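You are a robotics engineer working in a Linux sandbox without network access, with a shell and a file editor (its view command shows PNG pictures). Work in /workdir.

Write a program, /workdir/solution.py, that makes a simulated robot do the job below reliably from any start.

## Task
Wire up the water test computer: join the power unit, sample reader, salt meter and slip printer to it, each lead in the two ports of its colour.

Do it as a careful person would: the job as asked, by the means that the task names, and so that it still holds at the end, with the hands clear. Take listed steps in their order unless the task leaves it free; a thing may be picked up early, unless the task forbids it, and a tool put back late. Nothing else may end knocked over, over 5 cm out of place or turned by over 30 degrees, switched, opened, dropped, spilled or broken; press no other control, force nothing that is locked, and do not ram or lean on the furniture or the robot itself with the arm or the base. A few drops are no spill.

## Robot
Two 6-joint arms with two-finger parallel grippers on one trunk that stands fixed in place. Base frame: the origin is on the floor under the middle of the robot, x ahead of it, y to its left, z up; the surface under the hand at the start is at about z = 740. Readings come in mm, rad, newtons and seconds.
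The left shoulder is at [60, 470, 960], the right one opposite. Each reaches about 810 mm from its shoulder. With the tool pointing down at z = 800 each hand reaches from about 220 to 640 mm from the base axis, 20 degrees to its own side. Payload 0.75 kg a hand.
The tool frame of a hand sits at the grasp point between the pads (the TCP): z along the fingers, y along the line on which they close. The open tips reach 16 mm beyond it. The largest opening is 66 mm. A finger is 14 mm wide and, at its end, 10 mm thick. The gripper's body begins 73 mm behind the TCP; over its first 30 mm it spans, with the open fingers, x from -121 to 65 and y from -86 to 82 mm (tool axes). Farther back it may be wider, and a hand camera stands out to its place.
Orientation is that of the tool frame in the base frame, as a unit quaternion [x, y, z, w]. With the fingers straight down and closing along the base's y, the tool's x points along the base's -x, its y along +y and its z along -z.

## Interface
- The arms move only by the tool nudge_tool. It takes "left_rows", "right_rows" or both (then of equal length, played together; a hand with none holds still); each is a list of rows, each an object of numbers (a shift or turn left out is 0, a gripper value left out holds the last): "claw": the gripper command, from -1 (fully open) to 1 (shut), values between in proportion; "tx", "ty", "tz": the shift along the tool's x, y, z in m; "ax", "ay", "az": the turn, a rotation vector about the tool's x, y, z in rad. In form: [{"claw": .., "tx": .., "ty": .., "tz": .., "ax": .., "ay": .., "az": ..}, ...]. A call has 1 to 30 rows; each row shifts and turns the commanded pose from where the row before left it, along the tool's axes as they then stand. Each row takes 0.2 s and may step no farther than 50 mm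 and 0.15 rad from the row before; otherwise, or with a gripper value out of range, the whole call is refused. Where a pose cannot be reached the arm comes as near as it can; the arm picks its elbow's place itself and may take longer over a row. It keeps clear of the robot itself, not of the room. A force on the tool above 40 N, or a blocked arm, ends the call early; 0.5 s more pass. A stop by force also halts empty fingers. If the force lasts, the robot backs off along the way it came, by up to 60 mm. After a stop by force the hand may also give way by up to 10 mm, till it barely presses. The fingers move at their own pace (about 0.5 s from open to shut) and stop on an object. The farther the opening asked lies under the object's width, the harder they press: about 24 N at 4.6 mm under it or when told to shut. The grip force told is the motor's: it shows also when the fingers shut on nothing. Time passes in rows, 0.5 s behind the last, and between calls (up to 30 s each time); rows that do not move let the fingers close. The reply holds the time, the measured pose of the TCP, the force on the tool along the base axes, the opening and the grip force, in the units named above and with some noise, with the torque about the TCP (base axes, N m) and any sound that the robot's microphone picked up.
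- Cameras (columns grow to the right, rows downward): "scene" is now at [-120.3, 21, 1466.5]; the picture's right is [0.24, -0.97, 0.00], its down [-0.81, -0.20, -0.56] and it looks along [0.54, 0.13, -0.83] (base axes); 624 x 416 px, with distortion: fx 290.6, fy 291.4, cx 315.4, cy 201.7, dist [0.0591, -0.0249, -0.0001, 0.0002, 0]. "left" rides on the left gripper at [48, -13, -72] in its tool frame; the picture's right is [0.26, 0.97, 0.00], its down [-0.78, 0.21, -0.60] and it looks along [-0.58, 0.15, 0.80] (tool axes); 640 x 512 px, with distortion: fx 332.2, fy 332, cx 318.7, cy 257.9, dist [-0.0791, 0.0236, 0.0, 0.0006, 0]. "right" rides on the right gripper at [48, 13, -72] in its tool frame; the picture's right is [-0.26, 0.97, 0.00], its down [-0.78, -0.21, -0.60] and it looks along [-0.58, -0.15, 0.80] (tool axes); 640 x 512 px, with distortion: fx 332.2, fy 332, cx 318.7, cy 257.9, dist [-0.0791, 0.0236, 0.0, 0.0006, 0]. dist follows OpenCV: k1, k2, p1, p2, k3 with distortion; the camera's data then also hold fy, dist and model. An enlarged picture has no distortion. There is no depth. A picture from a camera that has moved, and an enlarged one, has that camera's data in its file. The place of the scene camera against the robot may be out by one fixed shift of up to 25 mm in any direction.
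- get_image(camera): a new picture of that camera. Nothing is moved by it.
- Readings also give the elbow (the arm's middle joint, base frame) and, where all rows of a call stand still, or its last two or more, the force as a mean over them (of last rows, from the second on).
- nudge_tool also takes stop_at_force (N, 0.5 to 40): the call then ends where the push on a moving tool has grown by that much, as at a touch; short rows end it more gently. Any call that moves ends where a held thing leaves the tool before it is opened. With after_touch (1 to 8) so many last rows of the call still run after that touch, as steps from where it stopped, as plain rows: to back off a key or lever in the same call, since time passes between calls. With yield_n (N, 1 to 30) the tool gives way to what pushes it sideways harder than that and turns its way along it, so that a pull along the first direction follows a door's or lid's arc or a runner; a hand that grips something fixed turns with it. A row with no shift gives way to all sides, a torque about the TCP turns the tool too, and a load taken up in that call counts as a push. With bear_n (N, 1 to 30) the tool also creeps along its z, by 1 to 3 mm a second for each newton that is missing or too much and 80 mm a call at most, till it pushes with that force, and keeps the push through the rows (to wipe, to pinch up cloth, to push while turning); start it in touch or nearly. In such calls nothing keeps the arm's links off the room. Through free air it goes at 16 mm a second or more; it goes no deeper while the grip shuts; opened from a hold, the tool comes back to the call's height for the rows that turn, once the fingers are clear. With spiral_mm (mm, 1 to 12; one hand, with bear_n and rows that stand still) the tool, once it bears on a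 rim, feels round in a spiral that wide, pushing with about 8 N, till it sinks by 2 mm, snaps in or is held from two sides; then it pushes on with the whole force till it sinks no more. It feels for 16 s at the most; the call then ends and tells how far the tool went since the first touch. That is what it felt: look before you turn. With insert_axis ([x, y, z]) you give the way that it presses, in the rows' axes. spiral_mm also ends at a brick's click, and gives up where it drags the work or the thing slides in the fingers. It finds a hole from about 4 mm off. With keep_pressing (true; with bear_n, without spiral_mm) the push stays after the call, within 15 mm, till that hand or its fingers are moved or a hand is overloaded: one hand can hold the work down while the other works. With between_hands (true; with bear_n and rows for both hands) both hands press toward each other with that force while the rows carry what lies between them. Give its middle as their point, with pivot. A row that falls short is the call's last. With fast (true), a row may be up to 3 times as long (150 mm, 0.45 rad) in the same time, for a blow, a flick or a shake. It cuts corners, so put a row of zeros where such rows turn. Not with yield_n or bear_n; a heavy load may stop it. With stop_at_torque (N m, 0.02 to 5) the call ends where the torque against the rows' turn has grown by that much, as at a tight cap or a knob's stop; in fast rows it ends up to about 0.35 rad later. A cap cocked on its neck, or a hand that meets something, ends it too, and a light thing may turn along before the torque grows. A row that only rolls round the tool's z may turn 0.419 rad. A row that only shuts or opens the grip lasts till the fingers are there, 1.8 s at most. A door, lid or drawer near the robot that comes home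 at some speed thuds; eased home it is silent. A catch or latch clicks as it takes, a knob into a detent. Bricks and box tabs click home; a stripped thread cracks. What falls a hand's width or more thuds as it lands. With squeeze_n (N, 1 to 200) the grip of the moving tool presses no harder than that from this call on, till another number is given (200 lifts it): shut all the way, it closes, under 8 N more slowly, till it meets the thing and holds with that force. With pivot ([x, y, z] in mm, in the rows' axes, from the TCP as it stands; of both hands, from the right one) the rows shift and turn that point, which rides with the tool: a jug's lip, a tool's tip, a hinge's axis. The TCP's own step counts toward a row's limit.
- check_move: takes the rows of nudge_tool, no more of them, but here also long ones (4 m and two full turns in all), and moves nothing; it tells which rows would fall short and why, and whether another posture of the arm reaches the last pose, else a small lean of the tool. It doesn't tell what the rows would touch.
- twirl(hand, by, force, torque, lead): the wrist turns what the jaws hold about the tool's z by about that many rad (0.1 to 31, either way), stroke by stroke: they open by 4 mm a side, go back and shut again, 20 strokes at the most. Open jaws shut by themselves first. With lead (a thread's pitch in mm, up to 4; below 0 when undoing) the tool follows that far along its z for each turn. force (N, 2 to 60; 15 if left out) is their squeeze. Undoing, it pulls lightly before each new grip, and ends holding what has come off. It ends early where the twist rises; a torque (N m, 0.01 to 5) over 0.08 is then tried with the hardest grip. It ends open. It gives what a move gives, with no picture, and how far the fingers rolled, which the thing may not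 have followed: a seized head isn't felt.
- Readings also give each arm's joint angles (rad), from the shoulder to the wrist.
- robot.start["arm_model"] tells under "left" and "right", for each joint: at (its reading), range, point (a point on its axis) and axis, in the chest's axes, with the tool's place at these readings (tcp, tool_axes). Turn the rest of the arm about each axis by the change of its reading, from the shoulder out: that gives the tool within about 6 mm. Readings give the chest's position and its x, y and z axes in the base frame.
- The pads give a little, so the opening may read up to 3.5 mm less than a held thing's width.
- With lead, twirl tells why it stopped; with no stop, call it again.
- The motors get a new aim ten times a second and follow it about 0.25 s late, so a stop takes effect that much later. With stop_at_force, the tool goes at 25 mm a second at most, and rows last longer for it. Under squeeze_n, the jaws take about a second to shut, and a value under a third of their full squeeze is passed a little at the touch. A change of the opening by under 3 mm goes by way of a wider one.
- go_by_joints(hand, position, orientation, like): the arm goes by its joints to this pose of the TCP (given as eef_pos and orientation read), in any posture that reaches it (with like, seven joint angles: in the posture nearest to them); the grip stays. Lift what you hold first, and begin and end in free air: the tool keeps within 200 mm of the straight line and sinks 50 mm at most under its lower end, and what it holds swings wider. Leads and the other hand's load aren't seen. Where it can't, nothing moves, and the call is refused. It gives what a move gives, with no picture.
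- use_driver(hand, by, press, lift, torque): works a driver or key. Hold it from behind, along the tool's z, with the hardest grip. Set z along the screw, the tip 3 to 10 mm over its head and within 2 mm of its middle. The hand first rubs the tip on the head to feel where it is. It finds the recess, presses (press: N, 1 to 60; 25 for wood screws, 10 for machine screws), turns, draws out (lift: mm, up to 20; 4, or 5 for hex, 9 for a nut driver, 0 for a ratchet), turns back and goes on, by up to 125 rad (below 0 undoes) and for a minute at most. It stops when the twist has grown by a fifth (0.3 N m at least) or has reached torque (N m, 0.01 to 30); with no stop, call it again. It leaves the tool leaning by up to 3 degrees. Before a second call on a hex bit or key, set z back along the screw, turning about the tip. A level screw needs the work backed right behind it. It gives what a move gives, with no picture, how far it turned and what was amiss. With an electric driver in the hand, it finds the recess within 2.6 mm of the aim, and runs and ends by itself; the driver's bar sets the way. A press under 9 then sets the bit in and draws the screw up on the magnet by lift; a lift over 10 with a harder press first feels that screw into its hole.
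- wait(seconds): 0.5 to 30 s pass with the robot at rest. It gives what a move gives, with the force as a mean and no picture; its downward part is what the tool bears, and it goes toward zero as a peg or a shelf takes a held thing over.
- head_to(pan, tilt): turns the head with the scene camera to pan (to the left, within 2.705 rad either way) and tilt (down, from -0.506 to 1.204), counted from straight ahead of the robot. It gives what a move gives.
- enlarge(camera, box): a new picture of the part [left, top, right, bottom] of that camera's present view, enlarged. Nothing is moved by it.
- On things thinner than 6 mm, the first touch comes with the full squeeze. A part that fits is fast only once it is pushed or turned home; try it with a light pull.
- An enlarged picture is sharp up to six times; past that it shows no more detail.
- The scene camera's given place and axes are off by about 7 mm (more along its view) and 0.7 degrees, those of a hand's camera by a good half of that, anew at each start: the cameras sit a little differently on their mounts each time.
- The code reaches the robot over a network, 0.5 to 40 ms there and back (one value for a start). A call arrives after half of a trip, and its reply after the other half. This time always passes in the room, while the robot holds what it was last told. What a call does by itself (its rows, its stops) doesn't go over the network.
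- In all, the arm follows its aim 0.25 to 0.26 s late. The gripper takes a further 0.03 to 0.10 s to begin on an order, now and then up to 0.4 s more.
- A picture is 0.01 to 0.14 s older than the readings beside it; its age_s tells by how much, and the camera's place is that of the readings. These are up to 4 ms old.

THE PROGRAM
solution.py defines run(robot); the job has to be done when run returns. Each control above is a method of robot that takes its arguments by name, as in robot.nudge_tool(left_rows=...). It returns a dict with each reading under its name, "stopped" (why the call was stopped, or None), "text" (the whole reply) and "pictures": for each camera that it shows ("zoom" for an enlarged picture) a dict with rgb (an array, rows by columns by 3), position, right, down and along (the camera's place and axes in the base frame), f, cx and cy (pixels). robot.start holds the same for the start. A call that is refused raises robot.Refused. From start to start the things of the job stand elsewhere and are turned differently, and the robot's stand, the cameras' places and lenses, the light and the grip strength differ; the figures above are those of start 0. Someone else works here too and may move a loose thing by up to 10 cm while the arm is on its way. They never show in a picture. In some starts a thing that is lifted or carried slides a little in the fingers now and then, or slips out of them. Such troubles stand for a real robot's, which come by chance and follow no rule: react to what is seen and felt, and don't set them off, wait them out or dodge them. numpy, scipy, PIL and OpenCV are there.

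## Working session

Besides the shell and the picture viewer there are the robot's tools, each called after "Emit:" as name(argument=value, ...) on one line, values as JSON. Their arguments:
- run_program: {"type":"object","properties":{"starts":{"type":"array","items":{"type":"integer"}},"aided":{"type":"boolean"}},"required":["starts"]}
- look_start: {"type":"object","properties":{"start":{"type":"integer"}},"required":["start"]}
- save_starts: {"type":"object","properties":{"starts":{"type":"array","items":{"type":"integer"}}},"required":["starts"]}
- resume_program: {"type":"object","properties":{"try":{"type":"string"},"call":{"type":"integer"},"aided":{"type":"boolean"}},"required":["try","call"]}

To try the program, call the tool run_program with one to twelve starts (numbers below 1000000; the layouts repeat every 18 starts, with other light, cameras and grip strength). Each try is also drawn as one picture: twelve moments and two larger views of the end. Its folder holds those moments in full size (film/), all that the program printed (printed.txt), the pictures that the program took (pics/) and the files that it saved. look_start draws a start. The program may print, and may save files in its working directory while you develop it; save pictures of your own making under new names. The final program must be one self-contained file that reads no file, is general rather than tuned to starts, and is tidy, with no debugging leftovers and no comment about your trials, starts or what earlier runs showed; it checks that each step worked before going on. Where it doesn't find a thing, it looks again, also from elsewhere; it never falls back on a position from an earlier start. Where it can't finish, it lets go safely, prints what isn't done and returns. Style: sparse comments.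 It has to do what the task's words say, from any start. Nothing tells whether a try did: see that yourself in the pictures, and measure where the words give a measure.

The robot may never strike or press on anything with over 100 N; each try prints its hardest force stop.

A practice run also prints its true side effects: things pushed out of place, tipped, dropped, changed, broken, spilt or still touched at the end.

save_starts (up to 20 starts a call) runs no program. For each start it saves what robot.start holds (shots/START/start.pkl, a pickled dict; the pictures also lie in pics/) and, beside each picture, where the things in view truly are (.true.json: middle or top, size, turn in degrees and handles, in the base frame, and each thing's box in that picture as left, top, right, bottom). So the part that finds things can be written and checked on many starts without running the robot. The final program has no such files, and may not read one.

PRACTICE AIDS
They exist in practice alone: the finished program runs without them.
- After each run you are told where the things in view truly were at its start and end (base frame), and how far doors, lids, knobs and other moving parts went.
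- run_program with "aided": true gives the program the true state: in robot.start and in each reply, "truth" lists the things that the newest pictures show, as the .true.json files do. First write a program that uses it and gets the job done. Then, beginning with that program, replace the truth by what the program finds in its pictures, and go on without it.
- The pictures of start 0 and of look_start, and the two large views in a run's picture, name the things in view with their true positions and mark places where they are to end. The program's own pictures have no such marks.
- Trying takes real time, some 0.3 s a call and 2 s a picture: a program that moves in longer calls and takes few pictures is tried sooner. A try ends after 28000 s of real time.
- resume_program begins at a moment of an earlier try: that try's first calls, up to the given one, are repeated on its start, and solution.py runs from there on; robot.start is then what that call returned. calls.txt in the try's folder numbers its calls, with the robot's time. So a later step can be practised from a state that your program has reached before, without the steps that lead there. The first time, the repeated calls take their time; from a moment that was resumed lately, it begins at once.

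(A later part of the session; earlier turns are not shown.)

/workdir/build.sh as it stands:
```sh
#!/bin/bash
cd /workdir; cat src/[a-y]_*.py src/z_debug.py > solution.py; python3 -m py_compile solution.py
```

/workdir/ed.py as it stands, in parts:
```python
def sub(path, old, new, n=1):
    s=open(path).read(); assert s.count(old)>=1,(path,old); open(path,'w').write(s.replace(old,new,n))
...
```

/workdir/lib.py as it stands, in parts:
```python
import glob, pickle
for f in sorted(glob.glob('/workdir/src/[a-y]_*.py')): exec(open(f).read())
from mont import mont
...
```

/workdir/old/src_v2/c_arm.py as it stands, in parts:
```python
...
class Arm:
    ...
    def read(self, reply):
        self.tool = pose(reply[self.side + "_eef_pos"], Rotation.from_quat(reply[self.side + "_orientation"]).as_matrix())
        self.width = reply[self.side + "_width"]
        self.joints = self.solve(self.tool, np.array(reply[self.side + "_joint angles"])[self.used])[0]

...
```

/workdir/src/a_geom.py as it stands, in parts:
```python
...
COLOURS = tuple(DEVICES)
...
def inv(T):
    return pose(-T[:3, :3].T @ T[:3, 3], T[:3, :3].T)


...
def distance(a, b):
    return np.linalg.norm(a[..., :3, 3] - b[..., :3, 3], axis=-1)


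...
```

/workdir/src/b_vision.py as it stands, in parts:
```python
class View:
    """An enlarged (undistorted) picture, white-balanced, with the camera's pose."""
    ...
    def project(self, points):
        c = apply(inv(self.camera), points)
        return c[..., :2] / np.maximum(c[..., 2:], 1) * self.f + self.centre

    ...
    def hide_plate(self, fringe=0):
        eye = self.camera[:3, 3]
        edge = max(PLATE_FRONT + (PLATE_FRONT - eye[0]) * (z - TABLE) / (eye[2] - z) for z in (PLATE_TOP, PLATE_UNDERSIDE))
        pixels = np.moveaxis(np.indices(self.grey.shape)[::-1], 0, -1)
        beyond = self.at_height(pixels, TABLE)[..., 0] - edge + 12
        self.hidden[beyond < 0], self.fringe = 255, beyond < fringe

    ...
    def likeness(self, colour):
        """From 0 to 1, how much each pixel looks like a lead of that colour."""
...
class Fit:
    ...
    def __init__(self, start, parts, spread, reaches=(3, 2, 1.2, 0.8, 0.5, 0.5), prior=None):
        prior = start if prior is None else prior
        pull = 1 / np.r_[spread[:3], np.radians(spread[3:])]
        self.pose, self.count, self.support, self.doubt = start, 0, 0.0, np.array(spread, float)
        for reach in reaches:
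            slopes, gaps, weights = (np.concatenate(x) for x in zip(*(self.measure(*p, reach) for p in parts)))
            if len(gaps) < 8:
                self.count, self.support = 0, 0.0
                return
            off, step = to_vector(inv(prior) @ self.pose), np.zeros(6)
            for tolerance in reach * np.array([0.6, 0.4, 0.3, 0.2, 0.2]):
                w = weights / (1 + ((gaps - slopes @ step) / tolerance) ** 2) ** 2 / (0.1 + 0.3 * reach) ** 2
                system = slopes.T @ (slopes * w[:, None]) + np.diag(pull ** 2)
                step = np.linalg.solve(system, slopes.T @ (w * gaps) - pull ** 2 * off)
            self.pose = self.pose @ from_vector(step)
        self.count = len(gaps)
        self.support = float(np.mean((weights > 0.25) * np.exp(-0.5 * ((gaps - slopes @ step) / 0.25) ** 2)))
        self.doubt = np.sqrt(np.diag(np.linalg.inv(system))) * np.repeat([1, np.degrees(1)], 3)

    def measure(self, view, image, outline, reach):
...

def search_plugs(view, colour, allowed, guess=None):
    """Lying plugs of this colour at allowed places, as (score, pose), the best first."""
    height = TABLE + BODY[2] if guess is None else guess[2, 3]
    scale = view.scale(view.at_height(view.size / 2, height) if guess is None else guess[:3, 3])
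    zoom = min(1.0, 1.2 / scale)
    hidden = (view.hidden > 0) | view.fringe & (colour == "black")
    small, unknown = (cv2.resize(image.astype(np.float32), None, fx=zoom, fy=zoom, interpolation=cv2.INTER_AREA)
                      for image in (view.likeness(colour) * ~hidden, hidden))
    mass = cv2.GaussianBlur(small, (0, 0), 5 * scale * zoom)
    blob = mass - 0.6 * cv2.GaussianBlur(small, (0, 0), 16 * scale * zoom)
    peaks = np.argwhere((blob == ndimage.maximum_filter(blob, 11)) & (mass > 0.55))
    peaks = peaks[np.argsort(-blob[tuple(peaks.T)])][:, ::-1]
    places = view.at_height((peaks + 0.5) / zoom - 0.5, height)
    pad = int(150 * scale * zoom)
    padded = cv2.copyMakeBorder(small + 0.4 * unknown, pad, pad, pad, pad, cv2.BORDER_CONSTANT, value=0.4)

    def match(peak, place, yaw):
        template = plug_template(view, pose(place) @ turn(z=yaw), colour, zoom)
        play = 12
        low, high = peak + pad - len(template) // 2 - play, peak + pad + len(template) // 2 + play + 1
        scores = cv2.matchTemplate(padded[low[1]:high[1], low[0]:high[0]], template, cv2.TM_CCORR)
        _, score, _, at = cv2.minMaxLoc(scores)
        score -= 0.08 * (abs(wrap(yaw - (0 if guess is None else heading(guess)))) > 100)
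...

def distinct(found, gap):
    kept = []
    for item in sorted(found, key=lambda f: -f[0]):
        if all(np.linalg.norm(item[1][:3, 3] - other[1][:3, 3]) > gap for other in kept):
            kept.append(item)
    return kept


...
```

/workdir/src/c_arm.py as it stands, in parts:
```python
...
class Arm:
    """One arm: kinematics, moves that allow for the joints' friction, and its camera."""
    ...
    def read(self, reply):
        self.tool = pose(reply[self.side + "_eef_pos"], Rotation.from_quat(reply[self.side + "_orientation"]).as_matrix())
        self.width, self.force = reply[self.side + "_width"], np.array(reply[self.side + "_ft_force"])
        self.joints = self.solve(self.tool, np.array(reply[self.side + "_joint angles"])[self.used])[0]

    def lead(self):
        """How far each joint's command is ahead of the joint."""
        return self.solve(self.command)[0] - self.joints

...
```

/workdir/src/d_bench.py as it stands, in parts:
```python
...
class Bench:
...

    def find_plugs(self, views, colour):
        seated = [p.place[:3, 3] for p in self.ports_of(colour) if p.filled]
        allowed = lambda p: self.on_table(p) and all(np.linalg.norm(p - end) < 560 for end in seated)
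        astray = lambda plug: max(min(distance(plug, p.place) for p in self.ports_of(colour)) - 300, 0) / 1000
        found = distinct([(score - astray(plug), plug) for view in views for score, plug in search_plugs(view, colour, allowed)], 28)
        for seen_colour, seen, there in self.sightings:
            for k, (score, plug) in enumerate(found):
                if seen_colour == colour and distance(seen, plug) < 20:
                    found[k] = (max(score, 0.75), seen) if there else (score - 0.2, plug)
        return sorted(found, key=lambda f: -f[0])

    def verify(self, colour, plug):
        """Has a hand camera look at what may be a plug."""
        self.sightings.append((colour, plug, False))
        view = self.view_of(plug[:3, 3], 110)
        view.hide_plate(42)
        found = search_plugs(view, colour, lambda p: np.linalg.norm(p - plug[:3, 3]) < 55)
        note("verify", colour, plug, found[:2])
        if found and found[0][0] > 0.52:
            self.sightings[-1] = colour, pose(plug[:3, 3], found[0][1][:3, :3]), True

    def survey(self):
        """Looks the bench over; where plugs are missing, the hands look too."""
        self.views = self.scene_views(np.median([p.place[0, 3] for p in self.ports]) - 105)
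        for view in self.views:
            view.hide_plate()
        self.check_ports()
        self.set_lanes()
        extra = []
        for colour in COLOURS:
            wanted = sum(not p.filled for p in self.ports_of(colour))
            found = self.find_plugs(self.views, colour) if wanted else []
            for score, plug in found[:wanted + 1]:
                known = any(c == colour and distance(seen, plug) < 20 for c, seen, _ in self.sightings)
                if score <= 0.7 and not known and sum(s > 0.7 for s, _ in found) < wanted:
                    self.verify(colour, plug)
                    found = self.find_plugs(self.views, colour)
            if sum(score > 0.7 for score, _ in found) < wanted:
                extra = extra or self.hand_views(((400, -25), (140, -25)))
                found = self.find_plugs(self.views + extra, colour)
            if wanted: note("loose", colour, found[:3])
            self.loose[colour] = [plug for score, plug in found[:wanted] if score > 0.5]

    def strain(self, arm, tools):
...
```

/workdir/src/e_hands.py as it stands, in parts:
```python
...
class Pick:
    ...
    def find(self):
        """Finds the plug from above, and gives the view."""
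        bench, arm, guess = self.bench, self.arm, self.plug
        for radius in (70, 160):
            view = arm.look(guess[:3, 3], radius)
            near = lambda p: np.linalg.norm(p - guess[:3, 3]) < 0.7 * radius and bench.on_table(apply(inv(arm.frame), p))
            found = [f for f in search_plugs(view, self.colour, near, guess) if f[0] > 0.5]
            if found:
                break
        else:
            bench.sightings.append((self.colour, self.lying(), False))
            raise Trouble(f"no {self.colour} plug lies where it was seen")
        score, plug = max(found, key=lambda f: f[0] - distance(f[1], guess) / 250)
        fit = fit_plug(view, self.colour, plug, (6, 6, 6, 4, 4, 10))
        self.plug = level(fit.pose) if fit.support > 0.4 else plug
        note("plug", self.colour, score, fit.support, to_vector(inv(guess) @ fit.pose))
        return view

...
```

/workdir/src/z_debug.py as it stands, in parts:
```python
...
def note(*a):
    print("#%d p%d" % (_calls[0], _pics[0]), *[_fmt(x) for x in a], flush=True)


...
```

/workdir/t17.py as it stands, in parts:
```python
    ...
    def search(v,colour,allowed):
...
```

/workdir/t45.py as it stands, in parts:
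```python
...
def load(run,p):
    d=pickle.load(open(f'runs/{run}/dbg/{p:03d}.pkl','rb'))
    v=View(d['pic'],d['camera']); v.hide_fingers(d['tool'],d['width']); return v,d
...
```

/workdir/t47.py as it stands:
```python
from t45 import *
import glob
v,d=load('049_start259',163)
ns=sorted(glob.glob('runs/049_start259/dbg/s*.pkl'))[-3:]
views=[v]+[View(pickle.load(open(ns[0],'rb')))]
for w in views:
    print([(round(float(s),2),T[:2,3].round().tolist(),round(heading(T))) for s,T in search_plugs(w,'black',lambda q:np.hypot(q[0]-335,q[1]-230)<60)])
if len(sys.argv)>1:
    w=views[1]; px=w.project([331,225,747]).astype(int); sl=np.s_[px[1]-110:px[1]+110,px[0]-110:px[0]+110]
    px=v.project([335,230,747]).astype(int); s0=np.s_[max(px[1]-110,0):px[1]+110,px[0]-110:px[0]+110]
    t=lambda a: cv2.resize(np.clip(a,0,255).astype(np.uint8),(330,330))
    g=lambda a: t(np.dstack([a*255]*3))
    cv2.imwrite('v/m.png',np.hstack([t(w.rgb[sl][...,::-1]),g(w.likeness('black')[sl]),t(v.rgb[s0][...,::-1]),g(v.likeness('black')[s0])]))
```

```bash
cd /workdir; cat src/f_job.py src/z_debug.py; cat t45.py ed.py
```

```text
AWKWARD = 10.0
PORT_TILTS = (14, 20, 26, 32, 38, 44)
RELAY_TILTS = (-15, -7, 0, 14, 20, 26, 38)
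TWISTS = [(-12, 0), (12, 0), (0, -30), (0, 30), (0, -55), (0, 55)]
# A plug that intrudes by more mm than this is moved out of the way.
IN_THE_WAY = 22.0


class Job:
    def __init__(self, robot):
        self.arms = [Arm(robot, side) for side in ("left", "right")]
        self.bench = Bench(robot, self.arms)
        self.order, self.doubtful, self.uppers = [], [], []
        self.untanglings = 0
        self.faults = (Trouble, robot.Refused, ValueError, IndexError, cv2.error)

    def cost(self, arm, tools):
        cost = self.bench.strain(arm, tools)
        return cost + 100 * (cost > AWKWARD)

    def direct_ways(self, plugs, port):
        """Each arm and grasp, with what it costs to take each of these plugs straight to the port."""
        for arm, tilt in itertools.product(self.arms, PORT_TILTS):
            grasp = grasp_frame(tilt)
            tools = [port.place @ shift(-gap) @ grasp for gap in (BODY[0], STAND_OFF + 25)]
            at_port = self.cost(arm, tools).max() + excess((arm.stretch(arm.frame @ tools[0]) - 0.85) / 0.035)
            if at_port < 150:
                yield at_port + self.cost(arm, plugs @ grasp) + ((tilt - 22) / 16) ** 2, arm, grasp

    def onward(self, plugs, port):
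        return np.min([np.full(len(plugs), 300)] + [way[0] for way in self.direct_ways(plugs, port)], 0)

    def intrusion(self, port, points):
        """By how many mm this port's plug, lying at these points, is in the way of the plugs that go in before it."""
        earlier = self.order[:self.order.index(port)]
        worst = self.bench.intrusion(earlier, points)
        for first in (p for p in earlier if p.colour == port.colour):
            # On the wrong side of its other end, a lead would loop over itself.
            x, y = np.moveaxis(points[..., :2] - first.place[:2, 3], -1, 0)
            worst = np.maximum(worst, SIDE_ROOM + x / 4 - y * np.sign(port.place[1, 3] - first.place[1, 3]))
        return worst

    def relay_grasps(self, plug, limit):
        """Arms and grasps that reach the plug. Close to the plate the fingers may also lean or turn away from it."""
        twists = [(0, 0)] + TWISTS * int(plug[0, 3] < PLATE_FRONT + 85)
        found = []
        for arm, tilt, flip, (roll, skew) in itertools.product(self.arms, RELAY_TILTS, (0, 180), twists):
            grasp = shift(z=abs(roll) / 8) @ turn(roll, 0, skew) @ grasp_frame(tilt, flip)
            cost = np.min(self.cost(arm, [plug @ shift(x) @ grasp for x in (0, 8, -6)]) + [0, 4, 2])
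            if cost < limit:
                found.append((cost + ((tilt - 14) / 16) ** 2 + flip / 90 + abs(roll) / 4 + abs(skew) / 6, arm, grasp, flip))
        return sorted(found, key=lambda f: f[0])[:24]

    def relay_ways(self, port, wish):
        """Each arm and grasp, with the best spot to lay the port's plug down at and the cost of that."""
        plug = port.plug
        spots, costs, swept = self.bench.clear_spots(plug, port.colour)
        for end in (p.place if p.filled else p.plug for p in self.bench.ports_of(port.colour) if p is not port):
            costs += 0 if end is None else excess((distance(spots, end) - LEAD + 100) / 20)
        costs += distance(spots, plug) / 150
        # A plug stays as it is laid only if it points away from its lead.
        ahead, aside, _ = apply(inv(plug), spots[:, :3, 3]).T
        bearing = heading(plug) + np.degrees(np.arctan2(aside, 130 + np.maximum(ahead, 0)))
        twist = wrap(bearing - heading(spots))
        costs += excess((np.abs(twist) - 25) / 25)
        if wish:
            intrusion = self.intrusion(port, spots[:, :3, 3])
            costs += wish(spots) + 14 * swept + np.minimum(excess(intrusion / 7), 6 + np.abs(intrusion) / 6)
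        else:
            costs += swept + np.clip(self.bench.hemming(spots[:, :3, 3]) - PENNED, 0, 30) / 10
            costs += sum(np.maximum(45 - distance(spots, tried), 0) / 3 for tried in port.relays)
        best = np.argsort(costs)[:1500 if wish else 3500]
        spots, costs = spots[best], costs[best]
        sprung = spots @ np.array([turn(z=angle) for angle in np.clip(0.7 * twist[best], -25, 25)])
        onward = np.maximum(self.onward(spots, port), np.minimum(self.onward(sprung, port), 7))
        costs += np.minimum(onward / 3, 3) if wish else onward
        best = np.argsort(costs)[:1500]
        spots, costs = spots[best], costs[best]
        for at_plug, arm, grasp, flip in self.relay_grasps(plug, 100 + (0 if wish else 3 * AWKWARD)):
            swing = np.abs(wrap(heading(spots) + flip) - wrap(heading(plug) + flip))
            total = costs + 2 * self.cost(arm, spots @ grasp) + 300 * (swing > 160)
            yield at_plug + total.min() + 6 + 5 * len(port.relays), arm, grasp, spots[np.argmin(total)]

    def plan(self, port, wish=None):
        """How to take the port's plug to the port or, with a wish, to the spot on the table that costs least by it.

        Gives the port, the arm, its grasp, and the spot if the plug is to be laid down; None if no arm reaches.
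        """
        plug = port.plug
        ways = [] if wish else [(cost[0], arm, grasp, None) for cost, arm, grasp in self.direct_ways(plug[None], port)
                                if cost[0] < 100 + 3 * AWKWARD]
        if min((way[0] for way in ways), default=np.inf) > 7 or port.failures > 2:
            ways += self.relay_ways(port, wish)
        luck = np.random.default_rng(port.failures)
        ways.sort(key=lambda way: way[0] + luck.uniform(0, 2 * port.failures))
        for cost, arm, grasp, spot in ways[:10]:
            goal = port.place @ shift(-BODY[0]) if spot is None else spot
            start, end = (arm.frame @ T @ grasp for T in (plug, goal))
            if arm.can_follow([raised(start, 60), start, raised(start, 60), raised(end, 30), end]):
                note("plan", str(port), plug, arm.side, "tilt", np.degrees(np.arcsin(grasp[0, 2])), grasp[:3, 1], "cost", cost, "spot", spot, "wish" if wish else "")
                port.relays += [spot] * (spot is not None and not wish)
                port.failures += spot is not None and len(port.relays) > 3
                port.waits += bool(wish)
                return port, arm, grasp, spot
        return None

    def carrying_height(self, port):
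        """Lifted high, a lead that is in at its other end does not sweep the table, but it lifts what lies across it."""
        other, = (p for p in self.bench.ports_of(port.colour) if p is not port)
        across = self.bench.hemming(other.place[:3, 3]) > SIDE_ROOM and self.bench.hemming(port.plug[:3, 3]) < PENNED
        return HIGH if other.filled and not across else CRUISE

    def carry(self, port, arm, grasp, spot, optional=False):
        try:
            if port.failures and spot is None:
                register(self.bench, arm, port.place[1, 3])
            foremost = BODY[0] - 7.5 - front_edge(grasp) if spot is None else 9
            Pick(self.bench, arm, port.colour, arm.frame @ port.plug, grasp).take(foremost, port.failures, optional)
            if arm.held is None:
                port.left_at = self.bench.filled()
            elif spot is None:
                Insertion(self.bench, arm, port, grasp).run(self.carrying_height(port))
            else:
                lay_down(arm, spot, self.carrying_height(port))
                port.last_plug = spot
        except self.faults:
            port.failures += 1
            raise

    def drag_out(self, port):
        """Drags the port's plug from the plate's edge or from a device's face toward the open table."""
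        bench, plug = self.bench, port.plug
        bench.sightings = [s for s in bench.sightings if s[0] != port.colour]
        way = np.array([np.clip(-bench.depth(plug[:3, 3]) - 130, -60, 70), 0, 0])
        ways = []
        for arm, tilt, yaw, aside in itertools.product(self.arms, (-25, -15, 0, 20, 32), (-25, 0, 25), (0, 5)):
            tool = pose(plug[:3, 3] + aside * unit(way) + [0, 0, BODY[2]]) @ hand_axes(yaw, tilt) @ shift(z=-16)
            ways.append((bench.strain(arm, [tool, pose(way) @ tool]).sum() + abs(yaw) / 25 + aside, arm, tool))
        for cost, arm, tool in sorted(ways, key=lambda w: w[0])[:15]:
            start = arm.frame @ tool
            if cost < 100 and arm.can_follow([raised(pose(way) @ start, 60), start, pose(way) @ start]):
                note("DRAG", str(port), plug, arm.side, cost, tool[:3, 2] * 10, way)
                return Pick(bench, arm, port.colour, arm.frame @ plug, inv(plug) @ tool).drag(way)

    def assign(self, colour):
        """Gives the open ports of a colour their plugs, and tells both ports, the one nearer to the plugs first."""
        plugs = self.bench.loose[colour]
        near, far = sorted(self.bench.ports_of(colour), key=lambda p: (not p.filled, sum(distance(p.place, T) ** 2 for T in plugs)))
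        side = np.sign(far.place[1, 3] - near.place[1, 3])
        skip = near.filled or len(plugs) == 1 and distance(far.last_plug, plugs[0]) < distance(near.last_plug, plugs[0])
        plugs = [None] * int(skip) + sorted(plugs, key=lambda T: side * T[1, 3] - 0.3 * T[0, 3]) + [None] * 2
        for port, plug in zip((near, far), plugs):
            port.plug, port.last_plug = plug, port.last_plug if plug is None else plug
        return near, far

    def arrange(self):
        """Gives each port its turn.

        The inner devices' leads go in at one end first and are completed last. In between, the outer leads
        are laid across them one after the other, so that no loose plug has to be taken from under a lead.
        """
        bench = self.bench
        middle = np.mean([p.place[1, 3] for p in bench.ports if p.on_computer])
        pairs = sorted((self.assign(c) for c in COLOURS if bench.ports_of(c)), key=lambda pair: max(abs(p.place[1, 3] - middle) for p in pair))

        def hindrance(pair):
            others = [p.plug[:3, 3] for outer in pairs[2:] for p in outer if p not in pair and p.plug is not None]
            return (-sum(p.filled for p in pair), sum(p.plug is None for p in pair),
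                    max(bench.intrusion(pair, np.reshape(others, (-1, 3))), default=0))

        order = [near for near, _ in pairs[:2]] + [p for pair in sorted(pairs[2:], key=hindrance) for p in pair]
        order += [far for _, far in pairs[1::-1]]
        self.order = sorted(order, key=lambda p: 0 if p.filled else p.failures // 3)

    def toward(self, port):
        """The next move toward plugging this port: first the plugs that are in its way are moved off."""
        later = [p for p in self.order[self.order.index(port) + 1:] if p.plug is not None and p.waits + p.failures < 4]
        for other in sorted(later, key=lambda p: p.colour != port.colour):
            own = [p for p in self.order[:self.order.index(other)] if p.colour == port.colour]
            in_way = lambda T: self.intrusion(other, T[:3, 3]) if other.colour == port.colour else self.bench.intrusion(own, T[:3, 3])
            if in_way(other.plug) > IN_THE_WAY and other.left_at != self.bench.filled():
                move = self.plan(other, lambda spots: 0)
                if move and in_way(move[-1]) < in_way(other.plug) - IN_THE_WAY:
                    return *move, other.colour != port.colour
                note("not moved", str(other), in_way(other.plug))
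        return self.plan(port)

    def far_pair(self):
        """The inner ports of the two leads that end up wide apart: hooked together, these would not reach."""
        for left, right in itertools.permutations(filter(None, map(self.bench.ports_of, COLOURS)), 2):
            if left[0].place[1, 3] - right[1].place[1, 3] > 100:
                return left[0], right[1]
        return ()

    def untangle(self, left, right):
        """The move that takes the upper of two crossed leads off the lower, if they are crossed."""
        if left.plug is None or right.plug is None or self.untanglings > 8:
            return None
        self.untanglings += 1
        if left.plug[0, 3] > right.plug[0, 3]:
            overlap = (inv(left.plug) @ right.plug)[1, 3]
        else:
            overlap = -(inv(right.plug) @ left.plug)[1, 3]
        if not self.uppers and self.untanglings < 3:
            plausible = lambda count: overlap > -20 if count % 2 else overlap <= 0
            uppers = self.bench.crossings((left.colour, right.colour), (left.plug, right.plug), plausible)
            crossed = overlap + 20 * (len(uppers) % 2) > 0
            # The black lead is seen more surely where it lies on top.
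            self.uppers = sorted(uppers, key=lambda colour: colour != "black")[:1] if crossed else uppers[:2]
        else:
            crossed = overlap > 0
            self.uppers = self.uppers if len(self.uppers) % 2 == crossed else self.uppers[1:]
        uppers = self.uppers
        note("untangle", uppers, overlap)
        if not crossed and len(set(uppers)) < 2:
            self.untanglings = np.inf
            return None
        upper, lower = (right, left) if uppers[:1] == [right.colour] else (left, right)
        side = 1 if (upper is left) == crossed else -1
        if crossed and len(set(uppers)) < 2 and side * (upper.place[1, 3] - lower.plug[1, 3]) > 40:
            return self.toward(upper)
        beyond = lambda spots: side * (inv(lower.plug) @ spots)[..., 1, 3]
        outer, = (p for p in self.bench.ports_of(upper.colour) if p is not upper)
        if crossed and outer.plug is not None and beyond(outer.plug) < 100 and outer.waits < 3:
            return self.plan(outer, lambda spots: excess((130 - beyond(spots)) / 4))
        return self.plan(upper, lambda spots: ((beyond(spots) - 55) / 7) ** 2)

    def next_move(self):
        self.bench.survey()
        self.arrange()
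        port = next((p for p in self.order if p.plug is not None and p.failures < 10), None)
        if port is None:
            return None
        pair = self.far_pair()
        move = port in pair and self.untangle(*pair) or self.toward(port)
        if move is None:
            port.failures += 1
            self.drag_out(port)
            raise Trouble(f"no arm could grip the {port.colour} plug where it lay")
        return move

    def plug_in(self):
        idle = 0
        for _ in range(70):
            try:
                move = self.next_move()
                if move:
                    self.carry(*move)
            except self.faults as trouble:
                print(f"Trouble: {trouble}.")
                if not isinstance(trouble, Trouble): note("EXCEPTION", __import__("traceback").format_exc())
                self.clear_hands()
                continue
            idle = 0 if move else idle + 1
            if idle:
                self.bench.sightings = []
            if idle > 2 or idle and all(p.filled for p in self.bench.ports):
                return

    def clear_hands(self):
        for arm in self.arms:
            recover(self.bench, arm)

    def inspect(self):
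        """Goes over all plugs that are in, since a tug on a lead loosens a plug without a sound."""
        self.doubtful = []
        for arm in self.arms:
            for port in sorted(self.bench.ports, key=lambda p: arm.sign * p.place[1, 3]):
                try:
                    if port.filled and port.insertion.arm is arm and not port.insertion.inspect():
                        self.doubtful.append(port)
                except self.faults as trouble:
                    print(f"Trouble: {trouble}.")
                    if not isinstance(trouble, Trouble): note("EXCEPTION", __import__("traceback").format_exc())
                    self.doubtful.append(port)
                    recover(self.bench, arm)
            recover(self.bench, arm)
        return not self.doubtful

    def work(self):
        bench = self.bench
        for arm in self.arms:
            arm.park()
        for arm in self.arms:
            arm.calibrate()
            arm.park()
        bench.find_ports()
        for arm in self.arms:
            register(bench, arm, 190 * arm.sign)
            arm.park()
        for _ in range(3):
            self.plug_in()
            if self.inspect():
                return

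    def report(self):
        missing = [str(p) for p in self.bench.ports if not p.filled or p in self.doubtful]
        missing += [f"the {c} ports (not found)" for c in COLOURS if not self.bench.ports_of(c)]
        print("Not done: no plug is surely home in " + ", ".join(missing) + "." if missing else "All four leads are plugged in.")


def run(robot):
    job = Job(robot)
    try:
        job.work()
    except job.faults as trouble:
        print(f"Trouble: {trouble}.")
        if not isinstance(trouble, Trouble): note("EXCEPTION", __import__("traceback").format_exc())
    job.clear_hands()
    job.report()


import os, pickle, time
np.set_printoptions(suppress=True, linewidth=200, precision=1)
_calls = [0]; _pics = [0]


def _fmt(a):
    if isinstance(a, np.ndarray):
        if a.shape == (4, 4): return "<%d %d %d y%d>" % (*a[:3, 3], heading(a))
        if a.shape == (6,) and np.abs(a[3:]).max() < 3.2 and not getattr(a, "raw", 0): a = a * [1, 1, 1, 57.3, 57.3, 57.3]
        return "[" + " ".join("%.1f" % v for v in a.ravel()) + "]"
    if isinstance(a, (float, np.floating)): return "%.2f" % a
    if isinstance(a, (list, tuple)): return "(" + ", ".join(_fmt(x) for x in a) + ")"
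    return str(a)


def note(*a):
    print("#%d p%d" % (_calls[0], _pics[0]), *[_fmt(x) for x in a], flush=True)


def extra(r):
    return [l for l in r["text"].split("\n") if not l.startswith(("left", "right", "chest", "head", "clock", "stops so far"))]


_fit = Fit.__init__; _last = []
def _fit2(self, start, parts, *a, **k):
    _fit(self, start, parts, *a, **k)
    view = parts[0][0]
    if getattr(view, "number", None) is None: return
    img = getattr(view, "drawn", None)
    if img is None:
        img = view.drawn = (255 * (np.clip(view.rgb[..., ::-1], 0, 255) / 255) ** 0.75).astype(np.uint8).copy()
    img = img.copy()
    for v, _, o in parts:
        if v is view:
            px = v.project(apply(self.pose, o(v, self.pose)[0]))
            for p, s in zip(px, v.shows(px)):
                cv2.circle(img, tuple(np.clip(p * 4, -1e5, 1e5).astype(int).tolist()), 5, (0, 255, 0) if s else (255, 0, 255), -1, shift=2)
    cv2.putText(img, "p%d s%.2f" % (view.number, self.support), (5, 25), 0, 0.8, (0, 255, 255), 2)
    cv2.imwrite("dbg/%03d.jpg" % view.number, img)
Fit.__init__ = _fit2

_look = Arm.look
def _look2(self, *a, **k):
    v = _look(self, *a, **k); _pics[0] += 1; v.number = _pics[0]
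    cv2.imwrite("dbg/%03d.jpg" % v.number, np.clip(v.rgb[..., ::-1], 0, 255).astype(np.uint8))
    pickle.dump(dict(pic=_last[0], camera=v.camera, tool=self.tool, width=self.width, side=self.side), open("dbg/%03d.pkl" % v.number, "wb"))
    return v
Arm.look = _look2


_rec = []
_send = Arm.send
def _send2(self, rows, **options):
    before = dict(tool0=self.tool, joints0=self.joints.copy(), command=self.command, held=self.held is not None)
    try:
        return _send(self, rows, **options)
    finally:
        r = _reply[0]
        _rec.append(dict(before, n=_calls[0], side=self.side, rows=rows, options=options, tool=self.tool, joints=self.joints.copy(), after=self.command,
                         cj=self.solve(before["command"])[0], force=r[self.side + "_ft_force"], torque=r[self.side + "_torque"], clock=r["clock"], stopped=r["stopped"], width=self.width))
Arm.send = _send2
_reply = [None]


class _Robot:
    def __init__(self, r): self.r = r; self.start = r.start; self.Refused = r.Refused
    def __getattr__(self, n):
        f = getattr(self.r, n)
        def g(**k):
            _calls[0] += 1
            out = f(**k)
            if n == "nudge_tool": _reply[0] = out
            if n == "enlarge": _last[:] = [out["pictures"]["zoom"]]
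            if n in ("nudge_tool", "go_by_joints", "wait") and extra(out): note("!!", str(extra(out)).replace("; the commanded pose is now the measured one", "")[:260])
            if n == "check_move" and "short" in out["text"]: note("check", out["text"][:130])
            if n == "enlarge" and k["camera"] == "scene": pickle.dump(_last[0], open("dbg/s%03d.pkl" % _calls[0], "wb"))
            return out
        return g


_run = run
def run(robot):
    os.makedirs("dbg", exist_ok=True)
    import sys
    out = sys.stdout; sys.stdout = open("log.txt", "w")
    try: _run(_Robot(robot))
    finally:
        pickle.dump(dict(rec=_rec, start={k: v for k, v in robot.start.items() if k != "pictures"}), open("rec.pkl", "wb"))
        sys.stdout.close(); sys.stdout = out
        print("".join(l for l in open("log.txt") if not l.startswith("#"))[-900:])
import pickle,numpy as np,sys
src=open('solution.py').read().split('import os, pickle, time')[0]
exec(src); note=lambda *a:None
def load(run,p):
    d=pickle.load(open(f'runs/{run}/dbg/{p:03d}.pkl','rb'))
    v=View(d['pic'],d['camera']); v.hide_fingers(d['tool'],d['width']); return v,d
if __name__=="__main__":
    rows=[]
    for run,p in (('049_start260',51),('049_start260',52),('049_start259',68),('049_start259',69),('049_start259',163)):
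        v,d=load(run,p)
        a=np.clip(v.rgb[...,::-1],0,255).astype(np.uint8); b=cv2.cvtColor((v.likeness('black')*255).astype(np.uint8),cv2.COLOR_GRAY2BGR)
        rows.append(cv2.resize(np.vstack([a,b]),(320,512)))
    cv2.imwrite('v/m.png',np.hstack(rows))
def sub(path, old, new, n=1):
    s=open(path).read(); assert s.count(old)>=1,(path,old); open(path,'w').write(s.replace(old,new,n))
def between(path, a, b, new):
    s=open(path).read(); i=s.index(a); j=s.index(b,i) if b else len(s); open(path,'w').write(s[:i]+new+s[j:])
G,V,A,B,H,J=('/workdir/src/'+n+'.py' for n in ('a_geom','b_vision','c_arm','d_bench','e_hands','f_job'))
```

```bash
cd /workdir; cp -r src old/src_v15; cat > p1.py <<'E'
from ed import *
sub(V,'''    hidden = (view.hidden > 0) | view.fringe & (colour == "black")
    small, unknown = (cv2.resize(image.astype(np.float32), None, fx=zoom, fy=zoom, interpolation=cv2.INTER_AREA)
                      for image in (view.likeness(colour) * ~hidden, hidden))
''','''    hidden = (view.hidden > 0) | view.fringe & (colour == "black")
    shrunk = lambda image: cv2.resize(image.astype(np.float32), None, fx=zoom, fy=zoom, interpolation=cv2.INTER_AREA)
    small, unknown = shrunk(view.likeness(colour) * ~hidden), shrunk(hidden)
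    if covered:
        # Under another lead, the picture is taken to go on as it is beside it.
        other = shrunk(np.max([view.likeness(c) for c in COLOURS[1:] if c != colour], 0)) > 0.3
        clear = 1 - ndimage.binary_dilation(other, iterations=max(1, round(1.5 * scale * zoom))).astype(np.float32)
        beside, weight = (cv2.GaussianBlur(image, (0, 0), 2.5 * scale * zoom) for image in (small * clear, clear))
        small = np.maximum(small, beside / (weight + 0.02) * (1 - clear))
''')
sub(V,'def search_plugs(view, colour, allowed, guess=None):','def search_plugs(view, colour, allowed, guess=None, covered=False):')
E
python3 p1.py; ./build.sh; sed -i 's/lambda q:np.hypot(q\[0\]-335,q\[1\]-230)<60)/lambda q:np.hypot(q[0]-335,q[1]-230)<60,None,True)/' t47.py; python3 t47.py 1
```

```text
[(0.53, [340.0, 250.0], -12)]
[(0.69, [331.0, 217.0], -12)]
```

View /workdir/v/m.png

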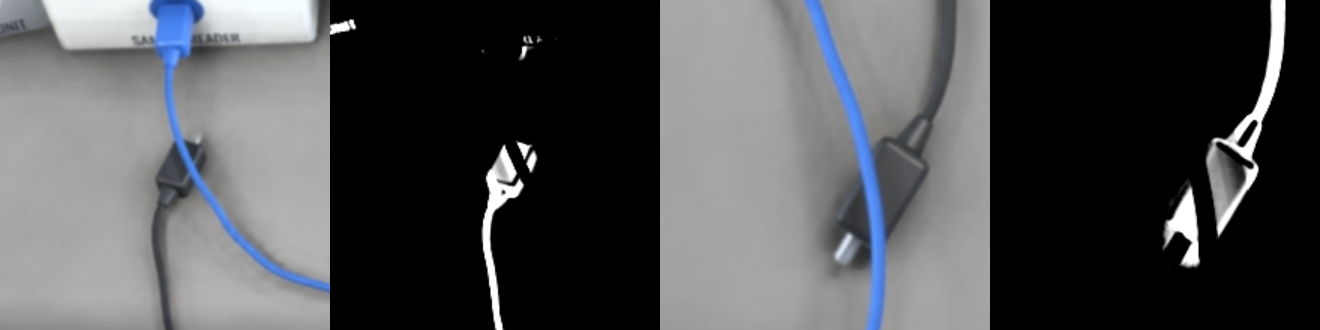

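```bash
cd /workdir; cat > p1.py <<'E'
from ed import *
sub(V,'''        small = np.maximum(small, beside / (weight + 0.02) * (1 - clear))
''','''        small = np.minimum(1.5 * np.maximum(small, beside / (weight + 0.02) * (1 - clear)), 1)
''')
E
python3 p1.py; ./build.sh; python3 t47.py
cat > t48.py <<'E'
from t45 import *
import glob,time
from multiprocessing import Pool
def work(f):
    v=View(pickle.load(open(f,'rb'))); v.hide_plate(); out=[]
    ok=lambda p:(p[0]>150)&(p[0]<470)
    for c in COLOURS:
        a=search_plugs(v,c,ok); b=search_plugs(v,c,ok,None,True)
        for s,T in b:
            s0=max([x for x,U in a if distance(U,T)<15],default=0)
            if s>0.6 and s0<0.7 and s-s0>0.07:
                px=v.project(T[:3,3]).astype(int); im=np.pad(np.clip(v.rgb[...,::-1],0,255).astype(np.uint8),((70,70),(70,70),(0,0)))
                im=im[px[1]:px[1]+140,px[0]:px[0]+140].copy()
                if im.shape[:2]==(140,140):
                    cv2.putText(im,'%s %.2f>%.2f'%(c[:3],s0,s),(2,12),0,0.45,(0,255,0),1); out.append((f,c,s0,s,im))
    return out
fs=sorted(glob.glob('runs/049_*/dbg/s*.pkl'))
fs=[f for i,f in enumerate(fs) if i>2][::2]
t=time.time()
with Pool(2) as p: r=sum(p.map(work,fs),[])
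print(len(fs),len(r),time.time()-t)
ims=[x[-1] for x in r][:60]
while len(ims)%10: ims.append(np.zeros((140,140,3),np.uint8))
cv2.imwrite('v/m.png',np.vstack([np.hstack(ims[i:i+10]) for i in range(0,len(ims),10)]))
E
timeout 200 python3 t48.py
```

```text
[(0.64, [340.0, 249.0], -12)]
[(0.8, [331.0, 216.0], -15)]
```

View /workdir/v/m.png

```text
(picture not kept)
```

```bash
cd /workdir; pkill -f t48.py; cat > t48.py <<'E'
from t45 import *
import glob,time,re
# hand views in which the plain search found nothing (verify or find)
out=[]; t=time.time()
for lf in sorted(glob.glob('runs/0[34]*/log.txt'))[::-1]:
    run=lf.split('/')[1]
    for line in open(lf):
        m=re.match(r'#\d+ p(\d+) verify (\w+) <(-?\d+) (-?\d+) (-?\d+) y-?\d+> \((.*)\)$',line)
        if not m or time.time()-t>60: continue
        s=re.match(r'\((\d\.\d+)',m[6]); s0=float(s[1]) if s else 0
        if s0>0.52: continue
        try: v,d=load(run,int(m[1]))
        except Exception: continue
        c=m[2]; at=np.array([float(m[k]) for k in (3,4,5)])
        b=search_plugs(v,c,lambda p:np.linalg.norm(p-at)<65,None,True)
        s=b[0][0] if b else 0
        px=v.project(at).astype(int); im=np.pad(np.clip(v.rgb[...,::-1],0,255).astype(np.uint8),((150,150),(150,150),(0,0)))
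        im=im[px[1]:px[1]+300,px[0]:px[0]+300].copy()
        if im.shape[:2]==(300,300):
            im=cv2.resize(im,(140,140)); cv2.putText(im,'%s %.2f>%.2f'%(c[:3],s0,s),(2,12),0,0.45,(0,255,0),1); out.append((s,im))
out.sort(key=lambda x:-x[0]); print(len(out),[round(float(x[0]),2) for x in out])
ims=[x[-1] for x in out][:30]
while len(ims)%10: ims.append(np.zeros((140,140,3),np.uint8))
cv2.imwrite('v/m.png',np.vstack([np.hstack(ims[i:i+10]) for i in range(0,len(ims),10)]))
E
timeout 100 python3 t48.py
```

```text
4 [0.65, 0.64, 0.64, 0.0]
```

View /workdir/v/m.png

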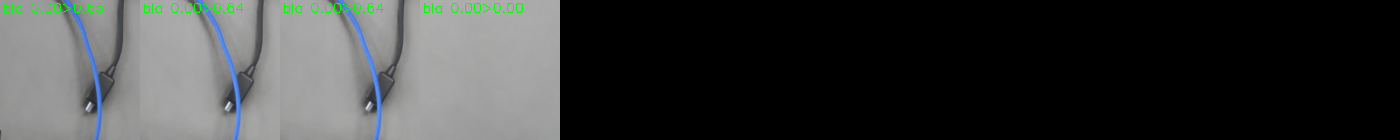

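```bash
cd /workdir; cat > p1.py <<'E'
from ed import *
sub(V,'''def distinct(found, gap):''','''def likely_plugs(view, colour, allowed, guess=None):
    """The clear finds in a close view; failing these, such as lie partly under another lead."""
    for covered, least in ((False, 0.52), (True, 0.56)):
        found = [f for f in search_plugs(view, colour, allowed, guess, covered) if f[0] > least]
        if found:
            break
    return found


def distinct(found, gap):''')
sub(H,'found = [f for f in search_plugs(view, self.colour, near, guess) if f[0] > 0.5]','found = likely_plugs(view, self.colour, near, guess)')
sub(B,'found = search_plugs(view, colour, lambda p: np.linalg.norm(p - plug[:3, 3]) < 55)','found = likely_plugs(view, colour, lambda p: np.linalg.norm(p - plug[:3, 3]) < 55)')
sub(B,'if found and found[0][0] > 0.52:','if found:')
sub(B,'def find_plugs(self, views, colour):','def find_plugs(self, views, colour, covered=False):')
sub(B,'''        found = distinct([(score - astray(plug), plug) for view in views for score, plug in search_plugs(view, colour, allowed)], 28)
''','''        found = [f for view in views for f in search_plugs(view, colour, allowed, covered=covered)]
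        found = distinct([(score - astray(plug), plug) for score, plug in found], 28)
''')
sub(B,'''                found = self.find_plugs(self.views + extra, colour)
''','''                found = self.find_plugs(self.views + extra, colour)
            if sum(score > 0.5 for score, _ in found) < wanted:
                found = self.find_plugs(self.views + extra, colour, covered=True)
''')
E
python3 p1.py; ./build.sh
cat > final.py <<'E'
import glob,re,ast,subprocess
text="".join(open(f).read() for f in sorted(glob.glob('/workdir/src/[a-y]_*.py')))
lines=[l for l in text.splitlines(True) if not re.search(r'(^\s*|: )note\(',l)]
text="".join(lines); assert 'note' not in text.replace('notices','')
tree=ast.parse(text)
open('/workdir/final_solution.py','w').write(text)
import collections
names=collections.Counter(re.findall(r'[A-Za-z_]\w*',text))
print('once:',[n.name for n in ast.walk(tree) if isinstance(n,(ast.FunctionDef,ast.ClassDef)) and names[n.name]<2])
for fn in ast.walk(tree):
    if isinstance(fn,ast.FunctionDef):
        st={n.id for n in ast.walk(fn) if isinstance(n,ast.Name) and isinstance(n.ctx,ast.Store)}|{a.arg for a in fn.args.args}
        ld={n.id for n in ast.walk(fn) if isinstance(n,ast.Name) and isinstance(n.ctx,ast.Load)}
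        un=st-ld-{'_','self'}
        if un: print('unused in',fn.name,un)
print('consts:',[t.id for n in tree.body if isinstance(n,ast.Assign) for x in n.targets for t in ast.walk(x) if isinstance(t,ast.Name) and names[t.id]<2])
st={n.attr for n in ast.walk(tree) if isinstance(n,ast.Attribute) and isinstance(n.ctx,ast.Store)}
ld={n.attr for n in ast.walk(tree) if isinstance(n,ast.Attribute) and isinstance(n.ctx,ast.Load)}
print('attrs:',st-ld); print(len(lines),'lines; longest',max(map(len,lines)))
E
python3 final.py
```

```text
once: ['__str__']
unused in find {'score'}
consts: []
attrs: {'doubt', 'force'}
1892 lines; longest 144
```

```bash
cd /workdir; cat > p1.py <<'E'
from ed import *
sub(V,'self.pose, self.count, self.support, self.doubt = start, 0, 0.0, np.array(spread, float)','self.pose, self.count, self.support = start, 0, 0.0')
sub(V,'''        self.doubt = np.sqrt(np.diag(np.linalg.inv(system))) * np.repeat([1, np.degrees(1)], 3)
''','')
sub(A,'self.width, self.force = reply[self.side + "_width"], np.array(reply[self.side + "_ft_force"])','self.width = reply[self.side + "_width"]')
sub(H,'score, plug = max(found, key=lambda f: f[0] - distance(f[1], guess) / 250)','_, plug = max(found, key=lambda f: f[0] - distance(f[1], guess) / 250)')
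sub(H,'note("plug", self.colour, score,','note("plug", self.colour, _,')
sub('/workdir/src/z_debug.py','_rec = []\n','''_read = Arm.read
def _read2(self, reply):
    _read(self, reply); self.force = np.array(reply[self.side + "_ft_force"])
Arm.read = _read2

_rec = []
''')
E
python3 p1.py; grep -n "doubt\b" src/*.py; ./build.sh; python3 final.py; df -h /workdir | tail -1
```

```text
src/b_vision.py:148:    image normals. prior is the expected pose, spread its doubt in mm and degrees along its own axes.
once: ['__str__']
consts: []
attrs: set()
1891 lines; longest 144
/dev/vda        252G   25G   57G  30% /
```

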